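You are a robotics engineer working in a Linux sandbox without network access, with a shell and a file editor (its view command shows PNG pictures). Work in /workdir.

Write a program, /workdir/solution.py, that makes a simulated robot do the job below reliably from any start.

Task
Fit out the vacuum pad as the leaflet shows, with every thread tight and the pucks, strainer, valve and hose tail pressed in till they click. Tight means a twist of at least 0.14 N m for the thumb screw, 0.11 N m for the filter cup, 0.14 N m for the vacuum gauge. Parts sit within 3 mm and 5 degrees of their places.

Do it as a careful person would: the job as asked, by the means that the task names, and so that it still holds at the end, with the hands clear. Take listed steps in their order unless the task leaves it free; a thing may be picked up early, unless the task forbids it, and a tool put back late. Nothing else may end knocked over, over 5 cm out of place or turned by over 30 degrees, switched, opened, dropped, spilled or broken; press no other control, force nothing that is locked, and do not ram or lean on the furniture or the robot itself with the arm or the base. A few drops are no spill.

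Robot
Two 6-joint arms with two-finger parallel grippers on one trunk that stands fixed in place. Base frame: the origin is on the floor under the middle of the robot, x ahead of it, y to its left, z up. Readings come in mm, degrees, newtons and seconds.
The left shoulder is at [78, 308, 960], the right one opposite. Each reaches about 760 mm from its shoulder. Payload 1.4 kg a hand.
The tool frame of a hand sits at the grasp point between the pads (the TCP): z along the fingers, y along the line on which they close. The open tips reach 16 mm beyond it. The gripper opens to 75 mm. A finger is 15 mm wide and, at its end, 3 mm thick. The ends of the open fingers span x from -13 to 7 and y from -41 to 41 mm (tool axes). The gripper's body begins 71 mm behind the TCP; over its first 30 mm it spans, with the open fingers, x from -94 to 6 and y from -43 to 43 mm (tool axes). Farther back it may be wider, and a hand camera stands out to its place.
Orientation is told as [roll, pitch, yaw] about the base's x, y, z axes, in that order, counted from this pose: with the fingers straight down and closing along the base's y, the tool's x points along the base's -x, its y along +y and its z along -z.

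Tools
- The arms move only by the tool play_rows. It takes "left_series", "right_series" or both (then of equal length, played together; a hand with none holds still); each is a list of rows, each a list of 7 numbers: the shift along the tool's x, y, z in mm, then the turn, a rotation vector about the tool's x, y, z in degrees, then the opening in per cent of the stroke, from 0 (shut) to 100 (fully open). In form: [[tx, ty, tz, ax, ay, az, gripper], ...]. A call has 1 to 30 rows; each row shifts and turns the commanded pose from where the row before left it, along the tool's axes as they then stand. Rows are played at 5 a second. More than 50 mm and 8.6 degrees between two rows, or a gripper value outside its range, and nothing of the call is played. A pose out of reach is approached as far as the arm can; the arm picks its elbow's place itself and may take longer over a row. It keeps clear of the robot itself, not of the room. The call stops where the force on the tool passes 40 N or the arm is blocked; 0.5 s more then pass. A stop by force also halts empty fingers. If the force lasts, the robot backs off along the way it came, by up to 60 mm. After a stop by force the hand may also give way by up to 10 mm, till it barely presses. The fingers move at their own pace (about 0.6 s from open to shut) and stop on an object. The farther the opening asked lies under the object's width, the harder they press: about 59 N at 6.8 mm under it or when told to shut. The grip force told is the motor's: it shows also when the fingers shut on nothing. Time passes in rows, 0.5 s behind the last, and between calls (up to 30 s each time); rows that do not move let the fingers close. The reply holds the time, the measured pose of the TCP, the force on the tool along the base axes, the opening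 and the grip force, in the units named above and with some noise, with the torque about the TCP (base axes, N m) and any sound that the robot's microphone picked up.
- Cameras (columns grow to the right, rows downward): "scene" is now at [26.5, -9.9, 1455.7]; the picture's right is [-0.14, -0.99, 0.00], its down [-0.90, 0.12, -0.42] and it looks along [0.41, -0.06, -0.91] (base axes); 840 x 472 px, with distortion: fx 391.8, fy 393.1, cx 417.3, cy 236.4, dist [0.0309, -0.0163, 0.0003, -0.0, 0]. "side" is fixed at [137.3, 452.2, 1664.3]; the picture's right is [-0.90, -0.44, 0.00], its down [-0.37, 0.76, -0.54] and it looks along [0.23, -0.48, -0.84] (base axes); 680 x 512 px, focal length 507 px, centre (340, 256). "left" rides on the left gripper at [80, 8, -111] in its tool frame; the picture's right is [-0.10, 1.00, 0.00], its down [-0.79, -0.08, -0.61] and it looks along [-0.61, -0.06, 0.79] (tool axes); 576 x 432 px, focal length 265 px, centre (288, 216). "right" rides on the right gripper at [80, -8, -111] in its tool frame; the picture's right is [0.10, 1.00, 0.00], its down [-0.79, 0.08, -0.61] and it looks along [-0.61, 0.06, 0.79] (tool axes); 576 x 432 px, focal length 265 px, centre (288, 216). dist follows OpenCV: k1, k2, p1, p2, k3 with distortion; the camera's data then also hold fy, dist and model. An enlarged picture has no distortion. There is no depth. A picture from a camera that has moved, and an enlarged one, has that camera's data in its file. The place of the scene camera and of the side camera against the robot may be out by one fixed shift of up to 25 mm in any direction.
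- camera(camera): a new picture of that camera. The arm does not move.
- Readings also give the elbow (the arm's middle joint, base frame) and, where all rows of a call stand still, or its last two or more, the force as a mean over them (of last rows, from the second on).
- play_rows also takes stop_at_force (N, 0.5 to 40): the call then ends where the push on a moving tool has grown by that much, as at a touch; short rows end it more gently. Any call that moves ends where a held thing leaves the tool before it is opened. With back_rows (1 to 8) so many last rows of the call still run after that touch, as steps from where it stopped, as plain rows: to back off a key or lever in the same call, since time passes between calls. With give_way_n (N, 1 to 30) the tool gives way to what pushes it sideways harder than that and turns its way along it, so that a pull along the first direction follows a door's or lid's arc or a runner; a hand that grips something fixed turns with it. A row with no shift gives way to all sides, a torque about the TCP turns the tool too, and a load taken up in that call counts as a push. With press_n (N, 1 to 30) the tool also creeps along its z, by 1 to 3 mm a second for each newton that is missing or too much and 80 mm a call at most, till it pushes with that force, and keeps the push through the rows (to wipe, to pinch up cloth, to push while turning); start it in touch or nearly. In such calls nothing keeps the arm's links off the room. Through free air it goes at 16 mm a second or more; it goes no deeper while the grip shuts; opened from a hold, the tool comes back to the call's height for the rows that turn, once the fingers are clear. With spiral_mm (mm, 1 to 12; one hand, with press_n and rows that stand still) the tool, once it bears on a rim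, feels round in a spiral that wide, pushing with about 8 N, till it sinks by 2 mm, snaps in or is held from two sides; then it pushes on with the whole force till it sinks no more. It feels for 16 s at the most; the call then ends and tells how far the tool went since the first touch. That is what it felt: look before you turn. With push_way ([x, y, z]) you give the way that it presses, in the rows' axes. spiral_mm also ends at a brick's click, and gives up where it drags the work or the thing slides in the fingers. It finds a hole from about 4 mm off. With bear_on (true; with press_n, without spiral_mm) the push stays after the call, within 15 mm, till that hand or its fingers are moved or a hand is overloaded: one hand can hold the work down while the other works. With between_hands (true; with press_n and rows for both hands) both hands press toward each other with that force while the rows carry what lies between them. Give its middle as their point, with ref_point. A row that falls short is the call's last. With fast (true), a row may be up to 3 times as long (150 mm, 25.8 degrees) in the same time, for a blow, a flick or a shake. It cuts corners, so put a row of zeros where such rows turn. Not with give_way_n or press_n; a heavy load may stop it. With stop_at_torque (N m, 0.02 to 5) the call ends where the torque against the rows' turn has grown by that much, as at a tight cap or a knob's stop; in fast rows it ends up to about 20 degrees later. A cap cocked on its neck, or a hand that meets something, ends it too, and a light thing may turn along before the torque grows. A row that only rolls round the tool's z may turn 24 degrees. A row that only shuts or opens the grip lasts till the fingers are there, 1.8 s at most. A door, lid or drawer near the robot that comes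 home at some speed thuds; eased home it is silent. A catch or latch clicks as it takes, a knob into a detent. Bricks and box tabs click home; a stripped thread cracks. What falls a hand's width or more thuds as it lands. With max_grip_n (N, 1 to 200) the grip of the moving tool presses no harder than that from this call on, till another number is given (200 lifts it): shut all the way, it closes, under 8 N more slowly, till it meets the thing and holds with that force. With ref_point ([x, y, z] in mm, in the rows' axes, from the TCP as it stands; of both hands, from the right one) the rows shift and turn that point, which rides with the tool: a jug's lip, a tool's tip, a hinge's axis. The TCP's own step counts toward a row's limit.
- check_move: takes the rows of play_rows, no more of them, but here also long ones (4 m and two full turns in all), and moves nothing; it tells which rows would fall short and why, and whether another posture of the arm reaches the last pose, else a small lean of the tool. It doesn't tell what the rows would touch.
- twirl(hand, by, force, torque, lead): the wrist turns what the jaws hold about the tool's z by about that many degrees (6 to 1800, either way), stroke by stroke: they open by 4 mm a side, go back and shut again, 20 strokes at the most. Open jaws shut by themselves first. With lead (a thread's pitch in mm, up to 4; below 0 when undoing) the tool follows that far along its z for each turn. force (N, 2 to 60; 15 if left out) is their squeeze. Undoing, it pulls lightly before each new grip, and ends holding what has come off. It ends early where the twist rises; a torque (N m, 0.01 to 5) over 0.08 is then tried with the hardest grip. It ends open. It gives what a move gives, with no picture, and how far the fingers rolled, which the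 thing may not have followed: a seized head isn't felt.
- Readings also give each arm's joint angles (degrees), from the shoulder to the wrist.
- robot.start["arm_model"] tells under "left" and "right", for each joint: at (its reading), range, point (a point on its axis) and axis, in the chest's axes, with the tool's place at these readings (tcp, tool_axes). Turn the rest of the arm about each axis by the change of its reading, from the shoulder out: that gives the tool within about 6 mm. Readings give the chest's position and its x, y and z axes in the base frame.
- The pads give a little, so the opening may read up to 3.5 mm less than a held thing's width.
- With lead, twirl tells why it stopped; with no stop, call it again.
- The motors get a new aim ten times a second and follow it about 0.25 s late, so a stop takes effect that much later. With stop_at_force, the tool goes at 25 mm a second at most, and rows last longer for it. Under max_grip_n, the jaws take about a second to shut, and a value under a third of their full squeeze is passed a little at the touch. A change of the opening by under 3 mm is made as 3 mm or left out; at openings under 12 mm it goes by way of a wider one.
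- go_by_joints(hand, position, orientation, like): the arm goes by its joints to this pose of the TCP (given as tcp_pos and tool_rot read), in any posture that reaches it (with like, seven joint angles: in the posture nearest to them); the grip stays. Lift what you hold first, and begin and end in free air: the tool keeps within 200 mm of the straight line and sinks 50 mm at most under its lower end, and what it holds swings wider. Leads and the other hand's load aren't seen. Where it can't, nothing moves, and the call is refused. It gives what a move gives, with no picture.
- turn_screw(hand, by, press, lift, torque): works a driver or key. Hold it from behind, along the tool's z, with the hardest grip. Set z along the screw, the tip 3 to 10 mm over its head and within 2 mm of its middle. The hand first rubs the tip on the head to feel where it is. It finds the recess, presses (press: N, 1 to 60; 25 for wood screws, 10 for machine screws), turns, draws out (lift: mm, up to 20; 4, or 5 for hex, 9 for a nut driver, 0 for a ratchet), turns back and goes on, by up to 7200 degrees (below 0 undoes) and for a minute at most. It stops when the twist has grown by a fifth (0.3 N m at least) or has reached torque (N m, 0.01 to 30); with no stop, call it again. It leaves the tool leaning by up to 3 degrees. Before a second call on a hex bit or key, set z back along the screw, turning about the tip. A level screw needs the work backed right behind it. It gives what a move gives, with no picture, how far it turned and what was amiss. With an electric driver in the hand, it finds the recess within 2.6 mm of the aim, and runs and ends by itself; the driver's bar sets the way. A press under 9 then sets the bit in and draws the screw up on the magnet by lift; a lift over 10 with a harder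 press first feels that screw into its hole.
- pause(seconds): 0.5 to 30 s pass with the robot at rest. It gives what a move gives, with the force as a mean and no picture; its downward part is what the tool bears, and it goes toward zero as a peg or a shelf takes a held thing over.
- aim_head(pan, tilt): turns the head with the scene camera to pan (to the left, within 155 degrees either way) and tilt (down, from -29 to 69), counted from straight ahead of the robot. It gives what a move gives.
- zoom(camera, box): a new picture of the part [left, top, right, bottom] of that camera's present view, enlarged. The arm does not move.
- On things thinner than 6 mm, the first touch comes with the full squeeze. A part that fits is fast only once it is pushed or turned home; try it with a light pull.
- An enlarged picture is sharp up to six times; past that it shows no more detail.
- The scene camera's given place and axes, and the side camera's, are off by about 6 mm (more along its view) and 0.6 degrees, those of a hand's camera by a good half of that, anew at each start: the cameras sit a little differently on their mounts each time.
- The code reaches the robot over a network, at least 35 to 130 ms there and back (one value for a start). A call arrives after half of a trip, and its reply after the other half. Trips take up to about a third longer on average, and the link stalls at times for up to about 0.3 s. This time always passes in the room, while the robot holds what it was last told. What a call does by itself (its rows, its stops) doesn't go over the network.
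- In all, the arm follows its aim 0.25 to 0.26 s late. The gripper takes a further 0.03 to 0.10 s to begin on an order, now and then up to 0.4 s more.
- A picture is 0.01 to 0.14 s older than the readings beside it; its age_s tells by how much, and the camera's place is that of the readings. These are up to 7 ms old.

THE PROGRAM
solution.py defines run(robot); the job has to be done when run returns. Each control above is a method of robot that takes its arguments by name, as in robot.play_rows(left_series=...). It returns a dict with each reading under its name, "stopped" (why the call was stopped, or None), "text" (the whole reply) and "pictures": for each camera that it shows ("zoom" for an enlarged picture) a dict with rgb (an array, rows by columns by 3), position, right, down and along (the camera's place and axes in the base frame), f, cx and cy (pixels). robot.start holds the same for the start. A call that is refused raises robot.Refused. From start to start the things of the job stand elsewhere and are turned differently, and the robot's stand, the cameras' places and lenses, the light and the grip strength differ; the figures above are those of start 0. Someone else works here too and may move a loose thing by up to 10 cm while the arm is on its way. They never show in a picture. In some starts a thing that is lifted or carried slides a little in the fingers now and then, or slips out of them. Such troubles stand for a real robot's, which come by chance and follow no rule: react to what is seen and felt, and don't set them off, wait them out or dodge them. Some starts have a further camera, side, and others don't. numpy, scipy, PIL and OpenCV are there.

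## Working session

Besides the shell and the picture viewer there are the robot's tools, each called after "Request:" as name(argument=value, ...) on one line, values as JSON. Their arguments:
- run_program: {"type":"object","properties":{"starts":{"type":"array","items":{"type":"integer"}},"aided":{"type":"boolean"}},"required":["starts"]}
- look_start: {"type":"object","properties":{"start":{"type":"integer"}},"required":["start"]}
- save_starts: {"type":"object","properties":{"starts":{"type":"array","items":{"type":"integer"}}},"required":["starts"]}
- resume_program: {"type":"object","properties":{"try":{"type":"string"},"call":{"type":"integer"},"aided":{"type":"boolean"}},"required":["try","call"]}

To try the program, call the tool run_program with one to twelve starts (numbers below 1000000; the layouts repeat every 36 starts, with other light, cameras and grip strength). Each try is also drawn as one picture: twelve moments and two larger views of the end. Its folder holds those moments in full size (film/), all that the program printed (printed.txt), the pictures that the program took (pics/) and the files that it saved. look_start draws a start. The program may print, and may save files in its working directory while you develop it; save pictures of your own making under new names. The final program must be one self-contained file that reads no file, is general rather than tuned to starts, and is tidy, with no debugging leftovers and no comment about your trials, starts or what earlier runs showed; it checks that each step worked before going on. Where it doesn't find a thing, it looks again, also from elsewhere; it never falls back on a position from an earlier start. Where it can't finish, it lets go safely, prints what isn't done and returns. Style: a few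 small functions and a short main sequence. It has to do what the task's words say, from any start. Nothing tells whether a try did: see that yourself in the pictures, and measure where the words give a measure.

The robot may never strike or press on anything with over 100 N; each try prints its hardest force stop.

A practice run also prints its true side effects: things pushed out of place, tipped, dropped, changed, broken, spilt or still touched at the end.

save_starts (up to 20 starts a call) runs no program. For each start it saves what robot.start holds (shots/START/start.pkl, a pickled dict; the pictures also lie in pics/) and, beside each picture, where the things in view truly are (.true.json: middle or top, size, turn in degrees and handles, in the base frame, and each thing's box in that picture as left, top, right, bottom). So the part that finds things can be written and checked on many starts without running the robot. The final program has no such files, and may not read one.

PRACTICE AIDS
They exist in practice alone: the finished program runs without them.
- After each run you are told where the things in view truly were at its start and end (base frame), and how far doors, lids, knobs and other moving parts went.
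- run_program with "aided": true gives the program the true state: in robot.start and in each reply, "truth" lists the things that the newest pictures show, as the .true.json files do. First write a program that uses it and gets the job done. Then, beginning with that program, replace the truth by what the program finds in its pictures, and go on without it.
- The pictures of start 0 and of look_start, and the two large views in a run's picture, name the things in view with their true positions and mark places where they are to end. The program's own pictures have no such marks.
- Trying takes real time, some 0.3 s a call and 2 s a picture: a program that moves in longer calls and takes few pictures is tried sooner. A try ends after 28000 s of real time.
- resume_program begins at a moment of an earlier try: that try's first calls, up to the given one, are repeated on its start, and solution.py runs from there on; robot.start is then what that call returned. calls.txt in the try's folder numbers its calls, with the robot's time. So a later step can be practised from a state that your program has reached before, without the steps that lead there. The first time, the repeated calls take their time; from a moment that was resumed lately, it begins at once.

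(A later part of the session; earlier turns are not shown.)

```bash
cd /workdir; cat src/i_main.py; cat src/g_bench.py
```

```text
# ---------------------------------------------------------------- the job

def leaflet_steps():
    """The seats in the leaflet's order."""
    return [
        Seat("manifold", "pad", (0, -109, -17), 0, slide_in, rest_home),
        *(Seat("screw", "manifold", (x, -36, 6), 14, peck_in, screw_home) for x in (40, -40)),
        *(Seat("puck", "pad", (x, y, 0), 9, peck_in, click_home) for x, y in PUCK_HOLES),
        Seat("strainer", "pad", (0, 0, 0), 9, peck_in, click_home),
        *(Seat("long strip", "pad", (0, 60 * way, 1.5), 0, lay_in, bed_home, yaw=90 - 90 * way) for way in (1, -1)),
        *(Seat("short strip", "pad", (75 * way, 0, 1.5), 0, lay_in, bed_home, yaw=-90 * way) for way in (1, -1)),
        Seat("fence", "pad", (114, 0, -17), 12, peck_in, press_home, yaw=90),
        Seat("cartridge", "manifold", (-28, 0, 30), 11, peck_in, press_home),
        Seat("cup", "manifold", (-28, 0, 24), 30, peck_in, screw_home),
        Seat("gauge", "manifold", (22, 0, 26.2), 8.8, peck_in, screw_home),
        Seat("hose tail", "manifold", (-67, 0, 24), 11, peck_in, click_home),
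        Seat("valve", "manifold", (66.5, 0, 24), 11, peck_in, click_home),
    ]


def fit_part(bench, seat):
    """Bring a part onto its seat, unless it is there already, and make it fast."""
    clear_away(bench, [thing for thing in bench.loose if thing.kind != seat.kind and not free_run(bench, thing, -12)])
    for thing in list(bench.loose):
        off = gap(seat.pose(bench) @ symmetries(seat.kind), thing.T)
        if thing.kind == seat.kind and not (seat.thing or seat.redo) and (abs(off) < [3, 3, seat.ready, 6, 6, 9]).all(1).any():
            adopt(bench, seat, thing)
    if seat.thing is None:
        seat.redo = False
        hand = fetch(bench, seat)
        bench.link.clicked = False
        seat.put(bench, hand, seat)
        adopt(bench, seat, let_go(hand))
        behold(bench, hand, seat)
    else:
        behold(bench, None, seat)
    seat.fasten(bench, seat)
    seat.thing.T = seat.thing.T if seat.kind == "manifold" else seat.pose(bench)
    seat.done, bench.link.clicked = True, False


def review(bench, seats):
    """Look again at the strips and the fence, which only lie in their seats; what has come out counts as loose."""
    for seat in seats:
        if seat.done and seat.kind in ("long strip", "short strip", "fence"):
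            with contextlib.suppress(Misfit):
                if (abs(behold(bench, None, seat)) > [2, 2, 1.5, 2.5, 1, 1]).any():
                    seat.fasten(bench, seat)
                seat.thing.T = seat.pose(bench)
    bench.upset = not all(seat.done for seat in seats)


def fit_all(bench, seats):
    """Fit the parts in their order, and again those that don't stay in place; returns the trouble that ends it, if any."""
    for _ in range(4):
        for seat in seats:
            if not seat.done: note("=====", seats.index(seat), seat.kind, bench.link.reply["time"])  # DEBUG
            trouble = None if seat.done else persist(bench, fit_part, seat)
            if trouble:
                return trouble
        note("===== review", bench.link.reply["time"])  # DEBUG
        trouble = persist(bench, review, seats, tries=3)
        if all(seat.done for seat in seats):
            return None
    return trouble or "parts keep coming out of their seats"


def stand_back(bench):
    """Lay down what a hand still holds and get the hands clear."""
    for hand in bench.hands:
        if hand.held and abs(hand.reading("grip_width") - hand.width) < 4:
            lift(hand)
            set_down(bench, hand, bench.route(hand.held.kind, None, keep_out=200))
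        elif not hand.parked:
            hand.width = min(hand.reading("grip_width"), 60)
            let_go(hand)
    for hand in bench.hands:
        hand.park(bench.relief())


def persist(bench, action, *arguments, tries=10):
    """Do something, looking anew and trying again after trouble; returns the last trouble if it can't be done."""
    bench.misses = 0
    for bench.failures in range(tries):
        try:
            if bench.upset:
                stand_back(bench)
                bench.survey()
            bench.upset = False
            return action(bench, *arguments)
        except (Trouble, ValueError, IndexError) as trouble:
            bench.upset, last = not isinstance(trouble, Misfit), trouble
            note("TROUBLE", trouble, bench.link.reply["time"])  # DEBUG
            if not isinstance(trouble, Trouble): note(__import__("traceback").format_exc())  # DEBUG
    return last


def get_ready(robot):
    """Find the work, with the head turned further ways if need be, and tie both arms to it; None if that fails."""
    for pan, tilt in (0, 56), (0, 48), (20, 56), (-20, 56):
        bench = Bench(robot)
        try:
            bench.open(pan, tilt)
            for hand, board in zip(bench.hands, bench.boards):
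                bench.calibrate(hand, board)
            return bench
        except Trouble as trouble:
            print(f"Looking again: {trouble}")


def run(robot):
    bench, seats = get_ready(robot), leaflet_steps()
    if bench is None:
        return print("Not done: the work could not be made out, so nothing is fitted")
    persist(bench, clear_way)
    persist(bench, draw_near, tries=3)
    sealed = [seat.kind for seat in seats].index("fence")
    trouble = fit_all(bench, seats[:sealed]) or fit_all(bench, seats)
    if trouble:
        print(f"Not done, because {trouble}:", ", ".join(seat.kind for seat in seats if not seat.done))
    persist(bench, stand_back, tries=3)
# ---------------------------------------------------------------- what the robot knows of the table

TABLE_EDGE = 200  # how far the table reaches from the middle of the boards toward the robot


class Bench:
    """The things on the table, in a frame that is tied to the head camera and levelled by the pad."""

    def __init__(self, robot):
        self.link, self.random = Link(robot), np.random.default_rng(0)
        self.hands = [Hand(self.link, name) for name in SIDES]
        self.pad, self.loose, self.fitted, self.doubted = None, [], [], []
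        self.upset = False  # whether the table has to be surveyed anew
        self.failures = self.misses = 0  # how often the present step has failed, and how often by a missed grip

    def open(self, pan, tilt):
        """Find the pad, the boards, the leaflet and the parts with the head turned so."""
        for hand in self.hands:
            hand.park()
        self.link.call("aim_head", pan=pan, tilt=tilt)
        self.head = view_of(self.link.call("camera", camera="scene")["pictures"]["scene"])
        overview, view = self.photograph()
        levelling = about(view.eye, swing(self.pad.T[:3, 2], Z))
        self.head.C = overview.C = view.C = levelling @ view.C
        self.pad.T = levelling @ self.pad.T
        self.table = self.pad.T[2, 3] - PAD_HEIGHT
        middle = self.pad.middle() * [1, 1, 0] + self.table * Z
        self.boards = [find_fixture(view, f"{name} board", middle - 285 * side * Y, [self.pad]) for name, side in SIDES.items()]
        self.homes = [board.T for board in self.boards]
        self.centre = np.mean(self.homes, 0)[:3, 3]
        self.leaflet = find_fixture(overview, "leaflet", self.centre + 185 * X, [self.pad])
        self.bounds = self.centre + [[40 - TABLE_EDGE, -520, -99], [300, 520, 99]]  # where a part is safe on the table
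        self.view, self.overview = view, overview  # DEBUG
        self.find_parts(view)

    def things(self, *left_out):
        every = [self.pad, *self.boards, self.leaflet, *self.loose, *self.fitted]
        return [thing for thing in every if thing not in left_out and all(thing is not hand.held for hand in self.hands)]

    def relief(self, *left_out):
        return Relief(self.things(*left_out), self.table)

    def host(self, kind):
        return next(thing for thing in [self.pad, *self.fitted] if thing.kind == kind)

    def move_work(self, move):
        """Move the pad with all that is fitted to it."""
        for thing in self.pad, *self.fitted:
            thing.T = move @ thing.T

    def photograph(self):
        """An overview and a sharp view of the table from the head camera; also finds the pad in them."""
        head = self.head

        def enlarged(pixel, width):
            return view_of(self.link.zoom("scene", np.array(pixel), width, head.size), head.C)

        overview = enlarged(head.centre, head.size[0])
        if self.pad is None:
            self.pad = Thing("pad", spot_pad(overview))
            self.corners = head.project(self.pad.middle() + list(itertools.product((-260, 400), (-560, 560), [-18])))
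        low, high = np.maximum(self.corners.min(0), 0), np.minimum(self.corners.max(0), head.size)
        extent = head.size * head.focal / SHARP
        counts = np.ceil((high - low - 8) / (extent - 8)).astype(int)
        middles = itertools.product(*map(np.linspace, low + extent / 2, high - extent / 2, counts))
        view = stitch([enlarged(middle, extent[0]) for middle in middles], overview, SHARP)
        view.white = overview.white = plate_white(view, self.pad.T)
        if hasattr(self, "table"):
            pad = follow_flat(view, self.pad, self.fitted)
        else:
            pad = refine(view, self.pad, (), 14, (0.5, 0.5, 2), 16, (10, 1))
            pad = refine(view, pad, (), 4, (0.2, 0.2, 0.5), 4, (10, 1))
        self.move_work(pad.T @ inv(self.pad.T))
        return overview, view

    def survey(self):
        """Bring the places of all things up to date with the head camera."""
        for hand in self.hands:
            hand.park(self.relief())
        _, view = self.photograph()
        for board in self.boards:
            board.T = follow_flat(view, board, [self.pad]).T
        ground, known, self.loose = [self.pad, *self.boards, *self.fitted], self.loose, []
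        for thing in known:
            seen = locate(view, thing.kind, thing.T[None], 6, ground, (2, 2), 1, self.loose)
            if seen.quality > PARTS[thing.kind].sure - 0.06:
                self.loose.append(thing if norm(seen.middle() - thing.middle()) < 4 else seen)
        self.find_parts(view)
        self.view = view  # DEBUG
        shot("survey", view, self.things(self.leaflet))  # DEBUG

    def find_parts(self, view, hidden=(), strictness=0):
        """Look in a view for the parts that are neither fitted nor known to lie somewhere."""
        ground = [self.pad, *self.boards]
        relief = Relief(ground + self.fitted, self.table)
        points = view.on_level(np.mgrid[:view.size[0], :view.size[1]].T, self.table + 5) - self.centre
        free = (points[..., 0] > 5 - TABLE_EDGE) & (points[..., 0] < 330) & (abs(points[..., 1]) < 560)
        free &= ~cover(view, [self.leaflet, *hidden], 5) & (cv2.erode(view.rgb.max(2), np.ones((9, 9))) > 0)
        maps = clue_maps(view, view.scale(view.on_level(view.size / 2, self.table)))
        maps["whiter"] *= ~cover(view, [Thing("plate", self.pad.T)], 2)
        for kind, part in PARTS.items():
            for _ in range(part.count - sum(thing.kind == kind for thing in self.loose + self.fitted)):
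                taken = self.loose + self.fitted
                clue = sum(maps[name] for name in part.clues) * (free & ~cover(view, taken, 2))
                thing = find_part(view, kind, clue, ground, relief, taken, [other for other in self.doubted if other.kind == kind])
                if thing and thing.quality > strictness * part.sure:
                    self.loose.append(thing)
                    note("found", kind, thing.quality, thing.middle() - self.table * Z, angle_between(thing.T[:3, 2], Z))  # DEBUG

    def scout(self, kind):
        """Look for a part all over the table with the hands' cameras."""
        self.loose = [thing for thing in self.loose if thing.kind != kind or thing.quality > PARTS[kind].sure]
        for y, x in itertools.product((-420, -220, 0, 220, 420), (-110, 100)):
            if any(thing.kind == kind for thing in self.loose):
                return
            point = self.centre + [x, y, 10]
            hand = self.nearest_hand(point)
            self.find_parts(self.visit(hand, point, 100), hand.fingers(), 1)
        raise Trouble(f"no {kind} is to be seen")

    def spots(self, relief, keep_out=0):
        """A few free, level places within easy reach, at least keep_out to the side of the pad's middle."""
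        grid = np.mgrid[self.centre[0] - TABLE_EDGE + 60:560:20, -560:561:20, :1].reshape(3, -1).T
        disc = np.vstack([radius * SPINS[:, :3, 0] for radius in (0, 12, 24, 36)])
        heights = relief.under(grid[:, None] + disc)
        grid[:, 2] = heights[:, 0, 0]
        level = (heights[..., -1].max(1) - heights[..., 0].min(1) < 2) & (grid[:, 2] < self.table + PAD_HEIGHT + 2)
        grid = grid[level & (abs(grid[:, 1] - self.pad.middle()[1]) >= keep_out) & (abs(grid[:, 1] - self.centre[1]) < 520)]
        chosen = []
        for aim in itertools.product((330, 430), (-430, -280, -130, 130, 280, 430), [0]):
            chosen += [norm((grid - aim)[:, :2], axis=1).argmin()] if len(grid) else []
        return grid[np.unique(chosen).astype(int)]

    def route(self, kind, goal, *left_out, keep_out=0):
        relief = self.relief(*left_out)
        return Route(self.hands, kind, goal, relief, self.spots(relief, keep_out))

    def nearest_hand(self, point):
        return min(self.hands, key=lambda hand: norm(point - arm_base(hand.side)))

    def outlooks(self, hand, point, distances, lean, relief):
        """Some tool poses from which the hand's camera sees the point."""
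        random, n = self.random, 6000
        leans = turn(random.uniform(-lean, lean, (n, 3)) * [1, 1, 0]) @ turn(Z, random.uniform(-180, 180, n))
        ahead = carry(hand.mount, random.uniform(*distances, (n, 1)) * unit(np.array([0, -0.3, 1])))
        poses = pose(point) @ leans @ pose(axes=DOWN) @ pose(-ahead)
        poses = poses[hand.reach(poses)[1] > 8][:800]
        return poses[relief.room(pose([10, 0, -25]) @ poses, hand_skin(75)) == len(Relief.MARGINS)]

    def tour(self, hand, point, count, relief):
        """Outlooks on a point that are as unlike each other as may be, in a handy order."""
        poses = self.outlooks(hand, point, (190, 270), 32, relief)
        if len(poses) < count:
            return poses
        q = hand.reach(poses)[0] * [2, 1, 1, 1, 1.5, 0.6]
        chosen = [abs(hand.reach(poses)[0] - hand.joints()).max(1).argmin()]
        while len(chosen) < count:
            chosen.append(np.min([norm(q - q[k], axis=1) for k in chosen], 0).argmax())
        for k in range(1, count):
            chosen[k:] = sorted(chosen[k:], key=lambda other: abs(q[other] - q[chosen[k - 1]]).max())
        return poses[chosen]

    def calibrate(self, hand, board):
        """Learn the arm's errors from its camera's views of the pad and of the board on its side."""
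        relief = Relief(self.things(), self.table + 85)
        for _ in range(3):
            hand.forget()
            misses = []
            for fixture, count in (self.pad, 8), (board, 3):
                for target in self.tour(hand, fixture.middle() + 15 * Z, count, relief):
                    hand.travel(target, relief)
                    view, seen = hand.look(), Thing(fixture.kind, fixture.T)
                    if len(hand.sightings) < 4:
                        view.white = plate_white(view, self.pad.T)
                        seen = search(view, seen, hand.fingers(), 55)
                    seen = refine(view, seen, hand.fingers(), 18, 3, 8, (10, 10))
                    misses.append(norm(seen.middle() - fixture.middle()))
                    if seen.quality > 0.6 and (len(hand.sightings) < 4 or misses[-1] < 12):
                        hand.learn(view, fixture.T @ inv(seen.T) @ view.C)
                        if fixture is self.pad:
                            hand.white = 350 * unit(plate_white(view, seen.T))
            note("calibrated", hand.name, np.array(misses), len(hand.sightings), hand.errors[12:18], (hand.lens.project(carry(hand.mount @ inv(hand.camera_mount()), FINGER_ENDS)) - [dark_peak(hand.lens, p) for p in hand.lens.project(FINGER_ENDS)]).ravel())  # DEBUG
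            if len(hand.sightings) > 6 and np.median(misses[4:]) < 5:
                return hand.park(relief)
        raise Trouble(f"the {hand.name} hand's camera does not make out the pad")

    def use(self, hand):
        """Get the other arm out of the way."""
        for other in self.hands:
            if other is not hand and not other.parked:
                other.park(self.relief())

    def visit(self, hand, point, radius):
        """A close view of what lies within a radius of a point, from as steeply above as the hand can get."""
        relief = self.relief()
        poses = self.outlooks(hand, point, 150 + radius + np.array([0, 40]), 55, relief)
        if not len(poses):
            raise Trouble(f"the place is out of the {hand.name} hand's sight")
        slant = angle_between((poses @ hand.mount)[:, :3, 3] - point, Z)
        way = abs(hand.reach(poses)[0] - hand.joints()).max(1) / (6 + 30 * self.failures)
        self.use(hand)
        hand.travel(poses[(abs(slant - 30).clip(4) + way).argmin()], relief, 60)
        return hand.look(point, radius + 28)

    def around(self, hand, thing):
        """What may hide a thing from the hand's camera."""
        near = [other for other in self.things(thing, self.leaflet)
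                if norm(other.middle() - thing.middle()) < other.shape.radius + thing.shape.radius + 15]
        return hand.fingers() + near

    def confirm(self, thing, seen):
        """Take over the pose in which a loose part was seen, or give the part up as lost."""
        note(" seen", thing.kind, seen.quality, seen.shown / seen.shape.radius, seen.middle() - thing.middle(), angle_between(seen.T[:3, 2], Z))  # DEBUG
        if not convincing(seen, min(0.02 * self.failures, 0.1)):
            self.loose.remove(thing)
            self.doubted.append(thing)
            raise Trouble(f"the {thing.kind} is not where it was")
        twins = seen.T @ turn(X, [0, 90] if "strip" in thing.kind else [0])
        thing.T, thing.quality = max(twins, key=lambda T: abs(T[:3, 2] @ thing.T[:3, 2])), seen.quality

    def inspect(self, hand, thing):
        """Make out from close by how a loose part lies."""
        view = self.visit(hand, thing.middle(), thing.shape.radius)
        seen = recognise(view, thing, self.around(hand, thing), self.relief(thing))
        shot("inspect", view, [seen], thing=thing, others=self.around(hand, thing), head=self.view)  # DEBUG
        self.confirm(thing, seen)

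    def sight_held(self, hand, view):
        """Correct where the held part sits in the fingers, between which it may have turned or slid."""
        held, tool = hand.held, hand.pose()

        def located(pitches, play):
            poses = tool @ about(12 * Z, turn(Y, pitches)) @ hand.hold
            return locate(view, held.kind, poses, 4, hand.fingers(), (1.5, 0.4, 1.5, 0.05, play, 0.2), 2, axes=tool[:3, :3])

        kept, turned = located([0], 0.6), located([0, 5, -5, 10, -10, 17, -17, 25, -25, 34, -34, 44, -44], 5)
        seen = turned if turned.quality > kept.quality + 0.04 + norm(gap(kept.T, turned.T)[3:]) / 700 else kept
        note(" held", seen.quality, gap(hand.hold, inv(tool) @ seen.T))  # DEBUG
        if seen.quality > 0.4:
            held.T, hand.hold = seen.T, inv(tool) @ seen.T

    def sight_work(self, hand, kind, point, half=80):
        """A view of a point of the work, in which its pad or manifold and any held part are located again."""
        view, host = hand.look(point, half), self.host(kind)
        others = hand.fingers() + [thing for thing in (*self.fitted, hand.held) if thing and thing is not host]
        for radius, least in (10, 0.55), (30, 0.62), (5, 0.45):
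            seen = refine(view, host, others, radius, (0, 0, radius / 12), 0, (3, 3, 1.5, 0.3, 0.3, 0.7))
            note(" work", kind, seen.quality, gap(host.T, seen.T))  # DEBUG
            if seen.quality > least:
                self.move_work(seen.T @ inv(host.T))
                break
        else:
            shot("lost work", view, [seen], others=others)  # DEBUG
            if not self.failures:
                raise Trouble(f"the {kind} is not where it was")
        if hand.held:
            self.sight_held(hand, view)
            shot("aim", view, [host, hand.held], others=others)  # DEBUG
        return view
```

```bash
cd /workdir; cat src/d_survey.py; cat src/c_vision.py
```

```text
# ---------------------------------------------------------------- the table as the head camera sees it

PAD_HEIGHT, BOARD_HEIGHT = 37, 18
SHARP = 1500  # focal length (pixels) of the enlarged view of the table


def match_pad(view, middle, half, yaws, pitch):
    """Best (score, pose) of a flat pattern of the pad, a bright plate on a warm board, around a point."""
    corner, best = np.array([-118, -195, 0]), (-1, None)
    pattern = np.zeros((264 // pitch, 294 // pitch, 2), np.float32)
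    pattern[12 // pitch:252 // pitch, 12 // pitch:282 // pitch] = 0, 0.7
    pattern[24 // pitch:207 // pitch, 120 // pitch:270 // pitch] = 0.8, 0
    grid = np.mgrid[-half:half:pitch, -half:half:pitch, :1].transpose(1, 2, 3, 0)[:, :, 0]
    for yaw in yaws:
        points = carry(pose(middle) @ turn(Z, yaw), grid)
        tone = tones(view, view.sample(view.project(points)))
        scores = cv2.matchTemplate(tone[..., :2].copy(), pattern, cv2.TM_CCOEFF_NORMED)
        if scores.max() > best[0]:
            best = scores.max(), pose(points[np.unravel_index(scores.argmax(), scores.shape)]) @ turn(Z, yaw) @ pose(-corner)
    return best


def spot_pad(view, height=775):
    """A rough pose of the pad anywhere in the view."""
    _, T = match_pad(view, view.on_level(view.centre, height), 600, range(0, 360, 8), 6)
    yaws = rotvec(T)[2] + np.arange(-6, 7, 1.5)
    score, T = max((match_pad(view, T[:3, 3] + rise * Z, 280, yaws, 3) for rise in (-20, 0, 20)), key=lambda found: found[0])
    if score < 0.6:
        raise Trouble("the pad is not to be seen")
    return T


def plate_white(view, T):
    """The colour of the bare plate, which serves as white."""
    rgb = view.sample(view.project(carry(T, np.mgrid[-60:61:6, -48:49:6, :1].reshape(3, -1).T)))
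    return np.median(rgb[rgb[:, 2] >= np.percentile(rgb[:, 2], 40)], 0)


def stitch(tiles, overview, focal):
    """One large view from enlarged pictures of a camera, evened out to the overview's exposure."""
    corners = np.vstack([(np.array([[0, 0], tile.size - 1]) - tile.centre) / tile.focal for tile in tiles]) * focal
    low, size = np.floor(corners.min(0)), np.ceil(np.ptp(corners, axis=0)).astype(int)
    total, count = np.zeros((size[1], size[0], 3), np.float32), np.full((size[1], size[0], 1), 1e-6, np.float32)
    for tile in tiles:
        probe = np.mgrid[20:tile.size[0] - 20:8, 20:tile.size[1] - 20:8].T.reshape(-1, 2)
        gain = np.median((overview.sample(overview.project(tile.eye + 500 * tile.ray(probe))) + 1) / (tile.sample(probe) + 1), 0)
        warp = np.column_stack([np.eye(2) * focal / tile.focal, -low - tile.centre * focal / tile.focal])
        weight = np.outer(*(np.minimum(np.arange(n), np.arange(n)[::-1]).clip(0, 20) ** 2 for n in tile.size[::-1]))
        layer = cv2.warpAffine(np.dstack([tile.rgb * gain * weight[..., None], weight]).astype(np.float32), warp, tuple(size))
        total += layer[..., :3]
        count += layer[..., 3:]
    return View(total / count, overview.C, focal, -low, overview.white)


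def attitudes(kind, heading=None, leaning=False):
    """The ways in which a kind of thing may lie, as rotations.

    A long one may be known to point along a heading, and a round one may be leaning on something."""
    def product(yaws, *tilts):
        yaws = yaws if heading is None else heading + np.arange(-4, 5, 2)
        return (turn(Z, yaws)[:, None] @ np.array(tilts)).reshape(-1, 4, 4)

    if kind == "manifold":
        return product(np.arange(0, 360, 6), np.eye(4), *turn(turn(Z, np.arange(0, 360, 45))[:, :3, 0], 13))
    if kind == "fence":
        return product(np.arange(0, 180, 4), np.eye(4), turn(X, 90), turn(X, -90))
    if "strip" in kind:
        return product(np.arange(0, 180, 3), *turn(Y, [0, 14, -14, 30, -30]))
    return np.vstack([turn(Y, [0] if kind == "cup" else [0, 180]), product(np.arange(0, 360, 15), *turn(Y, PARTS[kind].rests))]
                     + [product(np.arange(0, 360, 24), *turn(Y, [20, 38, 68, 112, 135, 158]))] * leaning)


def peaks(image, size, least):
    """Pixels at which the blurred image peaks, the highest first and at least size apart."""
    small = cv2.GaussianBlur(cv2.resize(image, None, fx=0.25, fy=0.25, interpolation=cv2.INTER_AREA), (0, 0), size / 12)
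    while small.max() > least:
        row, column = np.unravel_index(small.argmax(), small.shape)
        yield np.array([column, row]) * 4 + 1.5
        cv2.circle(small, (int(column), int(row)), int(size / 2), 0, -1)


FLAT = (10, 10, 0.3, 0.05, 0.05, 3)  # how far a thing that stands flat on the table may be out


def find_fixture(view, kind, place, others):
    """A board or the leaflet near the place where it belongs."""
    poses = (pose(place + np.outer([-60, 0, 60], X))[:, None] @ turn(Z, np.arange(-6, 7, 2))).reshape(-1, 4, 4)
    rough = locate(view, kind, poses, 70, others, FLAT)
    return refine(view, rough, others, 10, (0, 0, 1.5), 0, FLAT)


def follow_flat(view, thing, others):
    """The pad or a board located again; it may have been slid over the table."""
    near = refine(view, thing, others, 8, (0, 0, 1), 0, FLAT)
    far = refine(view, thing, others, 45 if near.quality > 0.55 else 110, (0, 0, 12), 0, FLAT)
    return max(near, refine(view, far, others, 8, (0, 0, 1), 0, FLAT), key=lambda seen: seen.score)


def clue_maps(view, scale):
    """For each clue to a part, from 0 to 1 how much each pixel shows it; scale in pixels to a millimetre."""
    tone, gain = tones(view), np.float32([50, 120, 400])
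    small = cv2.resize(tone, None, fx=0.25 / scale, fy=0.25 / scale, interpolation=cv2.INTER_AREA)
    around = cv2.medianBlur(np.clip(small * gain + 128, 0, 255).astype(np.uint8), 21)
    bright, warm, green = np.moveaxis(tone - cv2.resize((around - np.float32(128)) / gain, tuple(view.size)), -1, 0)
    return {"whiter": np.clip((bright - warm / 2 - 0.2) / 0.3, 0, 1) * (tone[..., 1] < 0.33),
            "greener": np.clip((green - warm / 5) / 0.09, 0, 1) * (abs(bright) < 0.6),
            **{material: likeness(tone, material) for material in ("brass", "beech", "blue", "red", "black", "bronze")}}


def resting_poses(kind, point, relief, eye, heading=None):
    """The poses in which a part may rest on the relief if the eye sees its middle at the point."""
    shape = SHAPES[kind]
    poses = relief.sink(pose(point) @ attitudes(kind, heading) @ pose(-shape.middle), shape.skin, eye)
    if "strip" in kind:
        borne = relief.bears(poses, shape.skin)
        poses = poses[borne] if borne.any() else poses
    if shape.corners[:, 2].min() > -8:
        return poses
    in_holder = relief.sink(poses[:1], shape.skin[shape.skin[:, 2] >= 0], eye)
    if kind == "fence":
        return np.vstack([poses, relief.sink(poses[::3], shape.skin[shape.skin[:, 2] >= 0], eye)])
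    return np.vstack([in_holder, poses[1:]]) if norm(relief.holes - in_holder[0, :3, 3], axis=1).min() < 4 else poses


RESTING = (4, 4, 0.8, 0.6, 0.6, 10)  # how far a part may be from a pose in which it rests


def convincing(seen, leniency):
    """Whether a match in a close view is good enough; the gauge's thin bezel never matches as well as the others."""
    return seen.quality > (0.45 if seen.kind == "gauge" else 0.56) - leniency and seen.shown > 1.5 * seen.shape.radius


def recognise(view, thing, others, relief):
    """How a part lies, by a close view; it is taken to rest on the relief unless the view clearly says otherwise."""
    kind, shape, heading = thing.kind, thing.shape, None
    if shape.radius > 40:
        free = search(view, thing, others, 20, 10)
        heading = np.degrees(np.arctan2(free.T[1, 0], free.T[0, 0]))
    else:
        poses = np.vstack([pose(thing.middle()) @ attitudes(kind, leaning=True) @ pose(-shape.middle), thing.T[None]])
        poses = (pose(np.outer([-6, 6], unit(thing.middle() - view.eye)))[:, None] @ poses).reshape(-1, 4, 4)
        free = refine(view, locate(view, kind, poses, 20, others, keep=6), others, 3, 8, 8, (8, 6))
    plain = locate(view, kind, resting_poses(kind, free.middle(), relief, view.eye, heading), shape.radius / 5, others, RESTING, 5)
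    guesses = []
    if shape.radius < 40:
        guesses = [plain, locate(view, kind, pose(free.middle()) @ attitudes(kind) @ pose(-shape.middle), 3, others, (4, 4, 4, 1, 1, 8))]
    for resting in [free] if guesses else [free, plain, thing]:
        for radius in 12, 4:
            resting = refine(view, Thing(kind, relief.rest(resting)), others, radius, (0, 0, 2), 1.5, RESTING)
        guesses.append(resting)
    resting = max(guesses, key=lambda seen: seen.quality + 0.04 * (seen is plain))
    note(" rest/free", resting.quality, free.quality, angle_between(free.T[:3, 2], Z), free.middle() - resting.middle())  # DEBUG
    buried = relief.depth(carry(free.T, shape.skin[shape.skin[:, 2] > -7])).max()
    return resting if resting.quality > free.quality - 0.09 - max(buried - 2, 0) / 40 else free


def find_part(view, kind, clue, ground, relief, taken, doubted):
    """The best candidate for a part where a view shows its clue, or None; the relief is that of the ground."""
    shape, best = SHAPES[kind], None
    size = PARTS[kind].patch * view.scale(view.on_level(view.size / 2, relief.table))
    for _ in range(8):
        pixel = next(peaks(clue, size, 0.08), None)
        if pixel is None or best and best.quality > PARTS[kind].sure:
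            break
        point = view.on_level(pixel, relief.table + 20)
        if shape.radius > 40:
            anchor, radius = (np.array([-28, 0, 30]), 16) if kind == "manifold" else (shape.middle, 0.8 * shape.radius)
            point = locate(view, kind, pose(point) @ attitudes(kind) @ pose(-anchor), radius, keep=5, taken=taken).middle()
        thing = locate(view, kind, resting_poses(kind, point, relief, view.eye), 14, ground, (3, 4), 4, taken)
        doubts = sum(norm(other.middle() - thing.middle()) < 15 for other in doubted)
        thing.quality *= 0.85 ** doubts
        best = thing if best is None or thing.quality > best.quality else best
        clue = cv2.circle(clue * ~cover(view, [thing], 3), pixel.astype(int).tolist(), int(size), 0, -1)
    return best


# ---------------------------------------------------------------- fitting shapes to pictures

class View:
    """An undistorted picture with the pose and the lens of its camera."""

    def __init__(self, rgb, C, focal, centre, white=np.ones(3)):
        self.rgb, self.C, self.focal, self.centre, self.white = rgb, C, focal, centre, white
        self.eye, self.size = C[:3, 3], np.array(rgb.shape[1::-1])

    def project(self, points):
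        local = (points - self.eye) @ self.C[:3, :3]
        return local[..., :2] / np.maximum(local[..., 2:], 1) * self.focal + self.centre

    def ray(self, pixels):
        flat = (pixels - self.centre) / self.focal
        return np.concatenate([flat, np.ones_like(flat[..., :1])], -1) @ self.C[:3, :3].T

    def on_level(self, pixels, z):
        ray = self.ray(pixels)
        return self.eye + ray * (z - self.eye[2]) / np.minimum(ray[..., 2:], -1e-3)

    def scale(self, point):
        """Pixels per millimetre at a point."""
        return self.focal / max((point - self.eye) @ self.C[:3, 2], 1)

    def inside(self, pixels, rim=2):
        return ((pixels >= rim) & (pixels <= self.size - 1 - rim)).all(-1)

    def sample(self, pixels, image=None):
        grid = pixels.reshape(len(pixels), -1, 2).astype(np.float32)
        image = self.rgb if image is None else image
        values = cv2.remap(image, grid, None, cv2.INTER_LINEAR, borderMode=cv2.BORDER_REPLICATE)
        return values.reshape(pixels.shape[:-1] + image.shape[2:])

    def edges(self, thing, others=(), rims=False):
        """The visible edge samples of a thing: indices, points, pixels and outward normals in the picture."""
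        index = thing.outline(self.eye, others, rims)
        points, axes = carry(thing.T, thing.shape.points[index]), thing.T[:3, :3].T
        pixels = self.project(points)
        along = self.project(points + 0.1 * thing.shape.tangent[index] @ axes) - pixels
        outward = self.project(points + 0.1 * thing.shape.outward[index] @ axes) - pixels
        normals = unit(along[:, ::-1] * [1, -1])
        normals *= np.where((normals * outward).sum(1) < 0, -1, 1)[:, None]
        weights = thing.shape.length[index] * norm(along, axis=1) / (0.1 * self.scale(thing.middle()))
        return index, points, pixels, normals, weights


def view_of(picture, C=None):
    if C is None:
        axes = np.column_stack([picture["right"], picture["down"], picture["along"]])
        C = pose(picture["position"], Rotation.from_matrix(axes).as_matrix())
    rgb = cv2.GaussianBlur(picture["rgb"].astype(np.float32), (0, 0), 0.7)
    return View(rgb, C, picture["f"], np.array([picture["cx"], picture["cy"]]) - 0.5)


def nearest_edges(view, pixels, normals, reach):
    """Along each normal, the offset in pixels and the strength of the likeliest edge."""
    pitch = max(0.5, reach / 12)
    offsets = np.arange(-np.ceil(reach / pitch) - 3, np.ceil(reach / pitch) + 3.5) * pitch
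    line, across = pixels[:, None] + normals[:, None] * offsets[:, None], normals[:, None, ::-1] * [1, -1]
    profile = np.mean([view.sample(line + k * max(1, pitch) * across) for k in (-2, -1, 0, 1, 2)], 0)
    strength = norm(np.diff(np.log(profile + 25), axis=1), axis=2) / min(pitch, 1)
    slope = norm(np.diff((profile / 255) ** 2.2, axis=1), axis=2)
    offsets = (offsets[1:] + offsets[:-1]) / 2
    peak = (slope >= np.roll(slope, 1, 1)) & (slope >= np.roll(slope, -1, 1)) & (abs(offsets) <= reach)
    score = peak * np.sqrt(strength) * np.exp(-(offsets / reach) ** 2)
    rows, best = np.arange(len(pixels)), np.clip(score.argmax(1), 1, len(offsets) - 2)
    before, top, after = (slope[rows, best + k] for k in (-1, 0, 1))
    fine = np.clip(0.5 * (before - after) / np.minimum(before - 2 * top + after, -1e-9), -1, 1)
    return offsets[best] + fine * pitch, strength[rows, best] * (score[rows, best] > 0)


def dark_peak(view, pixel):
    """The middle of the tip of a dark shape that points upward near a pixel."""
    grid = pixel + np.mgrid[-24:24:0.2, -24:24:0.2].T
    grey = view.sample(grid).mean(2)
    dark = grid[grey <= (grey.min() + np.median(grey[:50])) / 2]
    return dark[dark[:, 1] < dark[:, 1].min() + 5].mean(0)


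def edge_equations(view, thing, others, reach):
    """Rows (d pixel / d step of the thing about its middle), offsets and weights of its edges; reach in mm."""
    _, points, pixels, normals, lengths = view.edges(thing, others)
    seen = view.inside(pixels)
    points, pixels, normals, lengths = points[seen], pixels[seen], normals[seen], lengths[seen]
    if not len(points):
        return np.zeros((0, 6)), np.zeros(0), np.zeros(0)
    scale = view.scale(thing.middle())
    offsets, strength = nearest_edges(view, pixels, normals, max(1.5, reach * scale))
    shift = np.stack([((view.project(points + 0.01 * e) - pixels) * normals).sum(1) * 100 for e in (X, Y, Z)], 1)
    rows = np.hstack([shift, np.radians(np.cross(points - thing.middle(), shift))])
    return rows / scale, offsets / scale, np.clip(strength / 0.08, 0, 1) ** 2 * lengths


def fit(thing, view, others, spread, axes=np.eye(3)):
    """Pull the thing's pose onto the edges in the view; spread says how far (mm, degrees) it may be out on the axes.

    A seventh unknown is the amount by which blur makes its outline swell."""
    scaled = block_diag(axes, axes, 1) / np.append(np.repeat(spread, 6 // len(spread)), 0.2)
    prior, total = scaled @ scaled.T, np.zeros(7)
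    for reach in 2.5, 1.5, 1, 0.6, 0.5:
        rows, offsets, weights = edge_equations(view, thing, others, reach)
        rows, change = np.column_stack([rows, np.ones(len(rows))]), np.zeros(7)
        for _ in range(6):
            agree = 1 / (1 + ((offsets - rows @ change) / (reach / 3)) ** 2)
            weighted = rows.T * (weights * agree ** 2 / max(reach / 2, 0.4) ** 2 / 5)
            change = np.linalg.solve(weighted @ rows + prior, weighted @ offsets - prior @ total)
        total[:6] += change[:6]
        thing.T = pose(change[:3]) @ about(thing.middle(), turn(change[3:6])) @ thing.T


def tones(view, rgb=None):
    """Log brightness, warmth and greenness against the view's white; woods have next to no greenness."""
    logs = np.log(((view.rgb if rgb is None else rgb) + 6) / (view.white + 6)).astype(np.float32)
    return logs @ np.float32([[1 / 3, 1, -1], [1 / 3, 0, 1.62], [1 / 3, -1, -0.62]])


COLOURS = {  # ranges of brightness, warmth and greenness
    "metal": [(-0.6, 0.5), (-0.06, 0.08), (-0.04, 0.04)], "steel": [(-0.9, 0.5), (-0.1, 0.25), (-0.05, 0.06)],
    "wood": [(-1.4, -0.2), (0.45, 0.72), (-0.08, 0.05)], "pine": [(-1.0, 0.1), (0.3, 0.5), (-0.01, 0.14)],
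    "beech": [(-1.8, -0.1), (0.72, 1.08), (-0.08, 0.05)], "bronze": [(-1.9, -0.3), (1.08, 2), (-0.15, 0.1)],
    "brass": [(-1.8, 0.2), (0.6, 2.2), (0.18, 0.9)], "cream": [(-0.7, 0.6), (0, 0.5), (0, 0.16)],
    "black": [(-3.5, -1.25), (-0.15, 0.42), (-0.08, 0.08)], "dark": [(-3.5, -1.0), (-0.2, 0.3), (-0.1, 0.1)],
    "blue": [(-2.2, 0), (-2.5, -0.65), (0.1, 1.2)], "red": [(-2.2, 0), (0.5, 2.5), (-2.5, -0.5)],
    "clear": [(-2, 0.3), (-0.2, 0.55), (0.02, 0.3)], "paper": [(-0.45, 0.5), (-0.05, 0.15), (-0.04, 0.06)],
}


def likeness(tone, material, close=False):
    """From 0 to 1, how much the tones look like the material; from close by, gloss and shade tell more."""
    low, high = np.array(COLOURS[material], np.float32).T
    slack = np.float32([0.4, 0.18, 0.025 + (high - low)[2] / 10] if close else [0.2, 0.06, 0.02])
    return np.exp(-(tone - tone.clip(low, high)) ** 2 @ slack ** -2)


def patch(view, point, half, pitch):
    """A square view about the point, half mm to each side and with pitch mm to a pixel; from close by it is level."""
    size, sight = 2 * int(half / pitch) + 1, point - view.eye
    axis = -Z if norm(sight) < 2 * half else unit(sight)
    C = about(view.eye, swing(view.C[:3, 2], axis)) @ view.C
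    small = View(np.zeros((size, size, 3)), C, sight @ axis / pitch, np.zeros(2), view.white)
    small.centre = size // 2 - small.project(point)
    pixels = view.project(small.eye + sight @ axis * small.ray(np.mgrid[:size, :size].T))
    spots = 0.3 * pitch * view.focal / norm(sight) * np.array([[1, 1], [1, -1], [-1, 1], [-1, -1]])
    small.rgb = np.mean([view.sample(pixels + spot) for spot in spots], 0)
    return small, view.inside(pixels)


def cover(view, things, grow):
    """A mask of the pixels that the things cover, grown by some millimetres."""
    mask = np.zeros(view.rgb.shape[:2], np.uint8)
    for thing in things:
        for _, corners in thing.shape.pieces:
            line = cv2.convexHull(np.rint(view.project(carry(thing.T, corners))).astype(np.int32))
            cv2.fillConvexPoly(mask, line, 1)
            cv2.polylines(mask, [line], True, 1, int(2 * grow * view.scale(thing.middle())) + 1)
    return mask > 0


class Matcher:
    """Scores poses of a shape near a point by the edges and colours that a view shows along its outline."""

    def __init__(self, view, shape, point, radius, taken=()):
        pitch = max(shape.radius / 150, radius / 40, 0.5)
        self.view, valid = patch(view, point, 1.3 * shape.radius + radius + 15, pitch)
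        self.span, self.materials = int(radius / pitch), sorted(set(shape.material))
        inset = max(2, 0.5 + np.clip(3 / view.scale(point), 0, 1.2) / pitch)
        logs = cv2.GaussianBlur(np.log(self.view.rgb + 25), (0, 0), 0.7)
        slope_u, slope_v = cv2.Sobel(logs, -1, 1, 0) / 8, cv2.Sobel(logs, -1, 0, 1) / 8
        steep, square = np.sqrt((slope_u ** 2 + slope_v ** 2).sum(2)) + 1e-6, np.ones((3, 3))
        crest = (steep / cv2.dilate(steep, square)) ** 4 * (1 - np.exp(-(steep / 0.03) ** 2))
        tone, free = tones(self.view), ~cover(self.view, taken, 0)
        alike = [likeness(tone, material, norm(point - view.eye) < 400) * free for material in self.materials]
        self.answers = np.zeros((len(alike), 16) + valid.shape, np.float32)
        for k, way in enumerate(turn(Z, np.arange(16) * 22.5)[:, :2, 0].astype(np.float32)):
            edge = crest * (((way[0] * slope_u + way[1] * slope_v) ** 2).sum(2) / steep ** 2) ** 3
            edge = cv2.GaussianBlur(cv2.dilate(edge, square), (0, 0), 0.8)
            for m, colour in enumerate(alike):
                within = np.roll(colour, np.rint(inset * way[::-1]).astype(int), (0, 1))
                self.answers[m, k] = np.where(valid, (0.2 + 0.8 * within) * (0.25 + 0.75 * edge) - 0.45, 0)

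    def slide(self, thing, others, span):
        """Shift the thing to its best place across the view; sets its score and, from 0 to 1, its quality."""
        index, _, pixels, normals, weights = self.view.edges(thing, others, True)
        windows = np.lib.stride_tricks.sliding_window_view(self.answers, (2 * span + 1,) * 2, (2, 3))
        u, v = np.clip(np.rint(pixels).astype(int) - span, 0, windows.shape[2] - 1).T
        way = np.rint(np.arctan2(normals[:, 1], normals[:, 0]) / np.pi * 8).astype(int) % 16
        material = np.searchsorted(self.materials, thing.shape.material[index])
        scores = np.tensordot(weights.astype(np.float32), windows[material, way, v, u], 1)
        middle, eye = thing.middle(), self.view.eye
        ray = self.view.ray(self.view.project(middle) + np.unravel_index(scores.argmax(), scores.shape)[::-1] - span)
        steep = self.view.C[2, 2] < -0.5
        thing.T = pose(eye + ray * ((middle - eye)[2] / ray[2] if steep else norm(middle - eye) / norm(ray)) - middle) @ thing.T
        thing.score, thing.shown = scores.max(), weights.sum()
        thing.quality = 0.45 + thing.score / max(thing.shown, 1)
        return thing


def locate(view, kind, poses, radius, others=(), spread=(10, 10), keep=3, taken=(), axes=np.eye(3)):
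    """The thing that fits the view best, starting from the poses shifted by up to radius mm.

    The others may hide it, and the pixels of the things that are taken do not count for it."""
    things = [Thing(kind, T) for T in poses]
    matcher = Matcher(view, things[0].shape, np.mean([thing.middle() for thing in things], 0), radius, taken)
    for span in matcher.span, matcher.span // 4:
        things = sorted((matcher.slide(thing, others, span) for thing in things), key=lambda thing: -thing.score)[:4 * keep]
    for thing in things[:keep]:
        fit(thing, view, others, spread, axes)
        matcher.slide(thing, others, 0)
    return max(things[:keep], key=lambda thing: thing.score)


def scatter(thing, view, angles, depth, count):
    """Poses around the thing's own: turned by up to the angles about x, y, z and moved along the line of sight."""
    spread = np.vstack([np.zeros(4), (np.arange(1, count)[:, None] * np.sqrt([2, 3, 5, 7])) % 1 * 2 - 1])
    middle = thing.middle()
    return pose(middle + spread[:, 3:] * depth * unit(middle - view.eye)) @ turn(spread[:, :3] * angles) @ pose(-middle) @ thing.T


def refine(view, thing, others=(), radius=6, angles=(2, 2, 2), depth=3, spread=(5, 5)):
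    """A thing located again near its present pose."""
    return locate(view, thing.kind, scatter(thing, view, angles, depth, 16), radius, others, spread)


def search(view, thing, others, radius, angle=6):
    """A large thing located again, though it may be far out in place and in attitude."""
    found = locate(view, thing.kind, scatter(thing, view, angle, radius / 2, 60), radius, others, keep=6)
    for _ in range(2):
        again = locate(view, thing.kind, scatter(found, view, 3, 14, 24), 18, others, keep=4)
        found = max(found, again, key=lambda thing: thing.quality)
    return found
```

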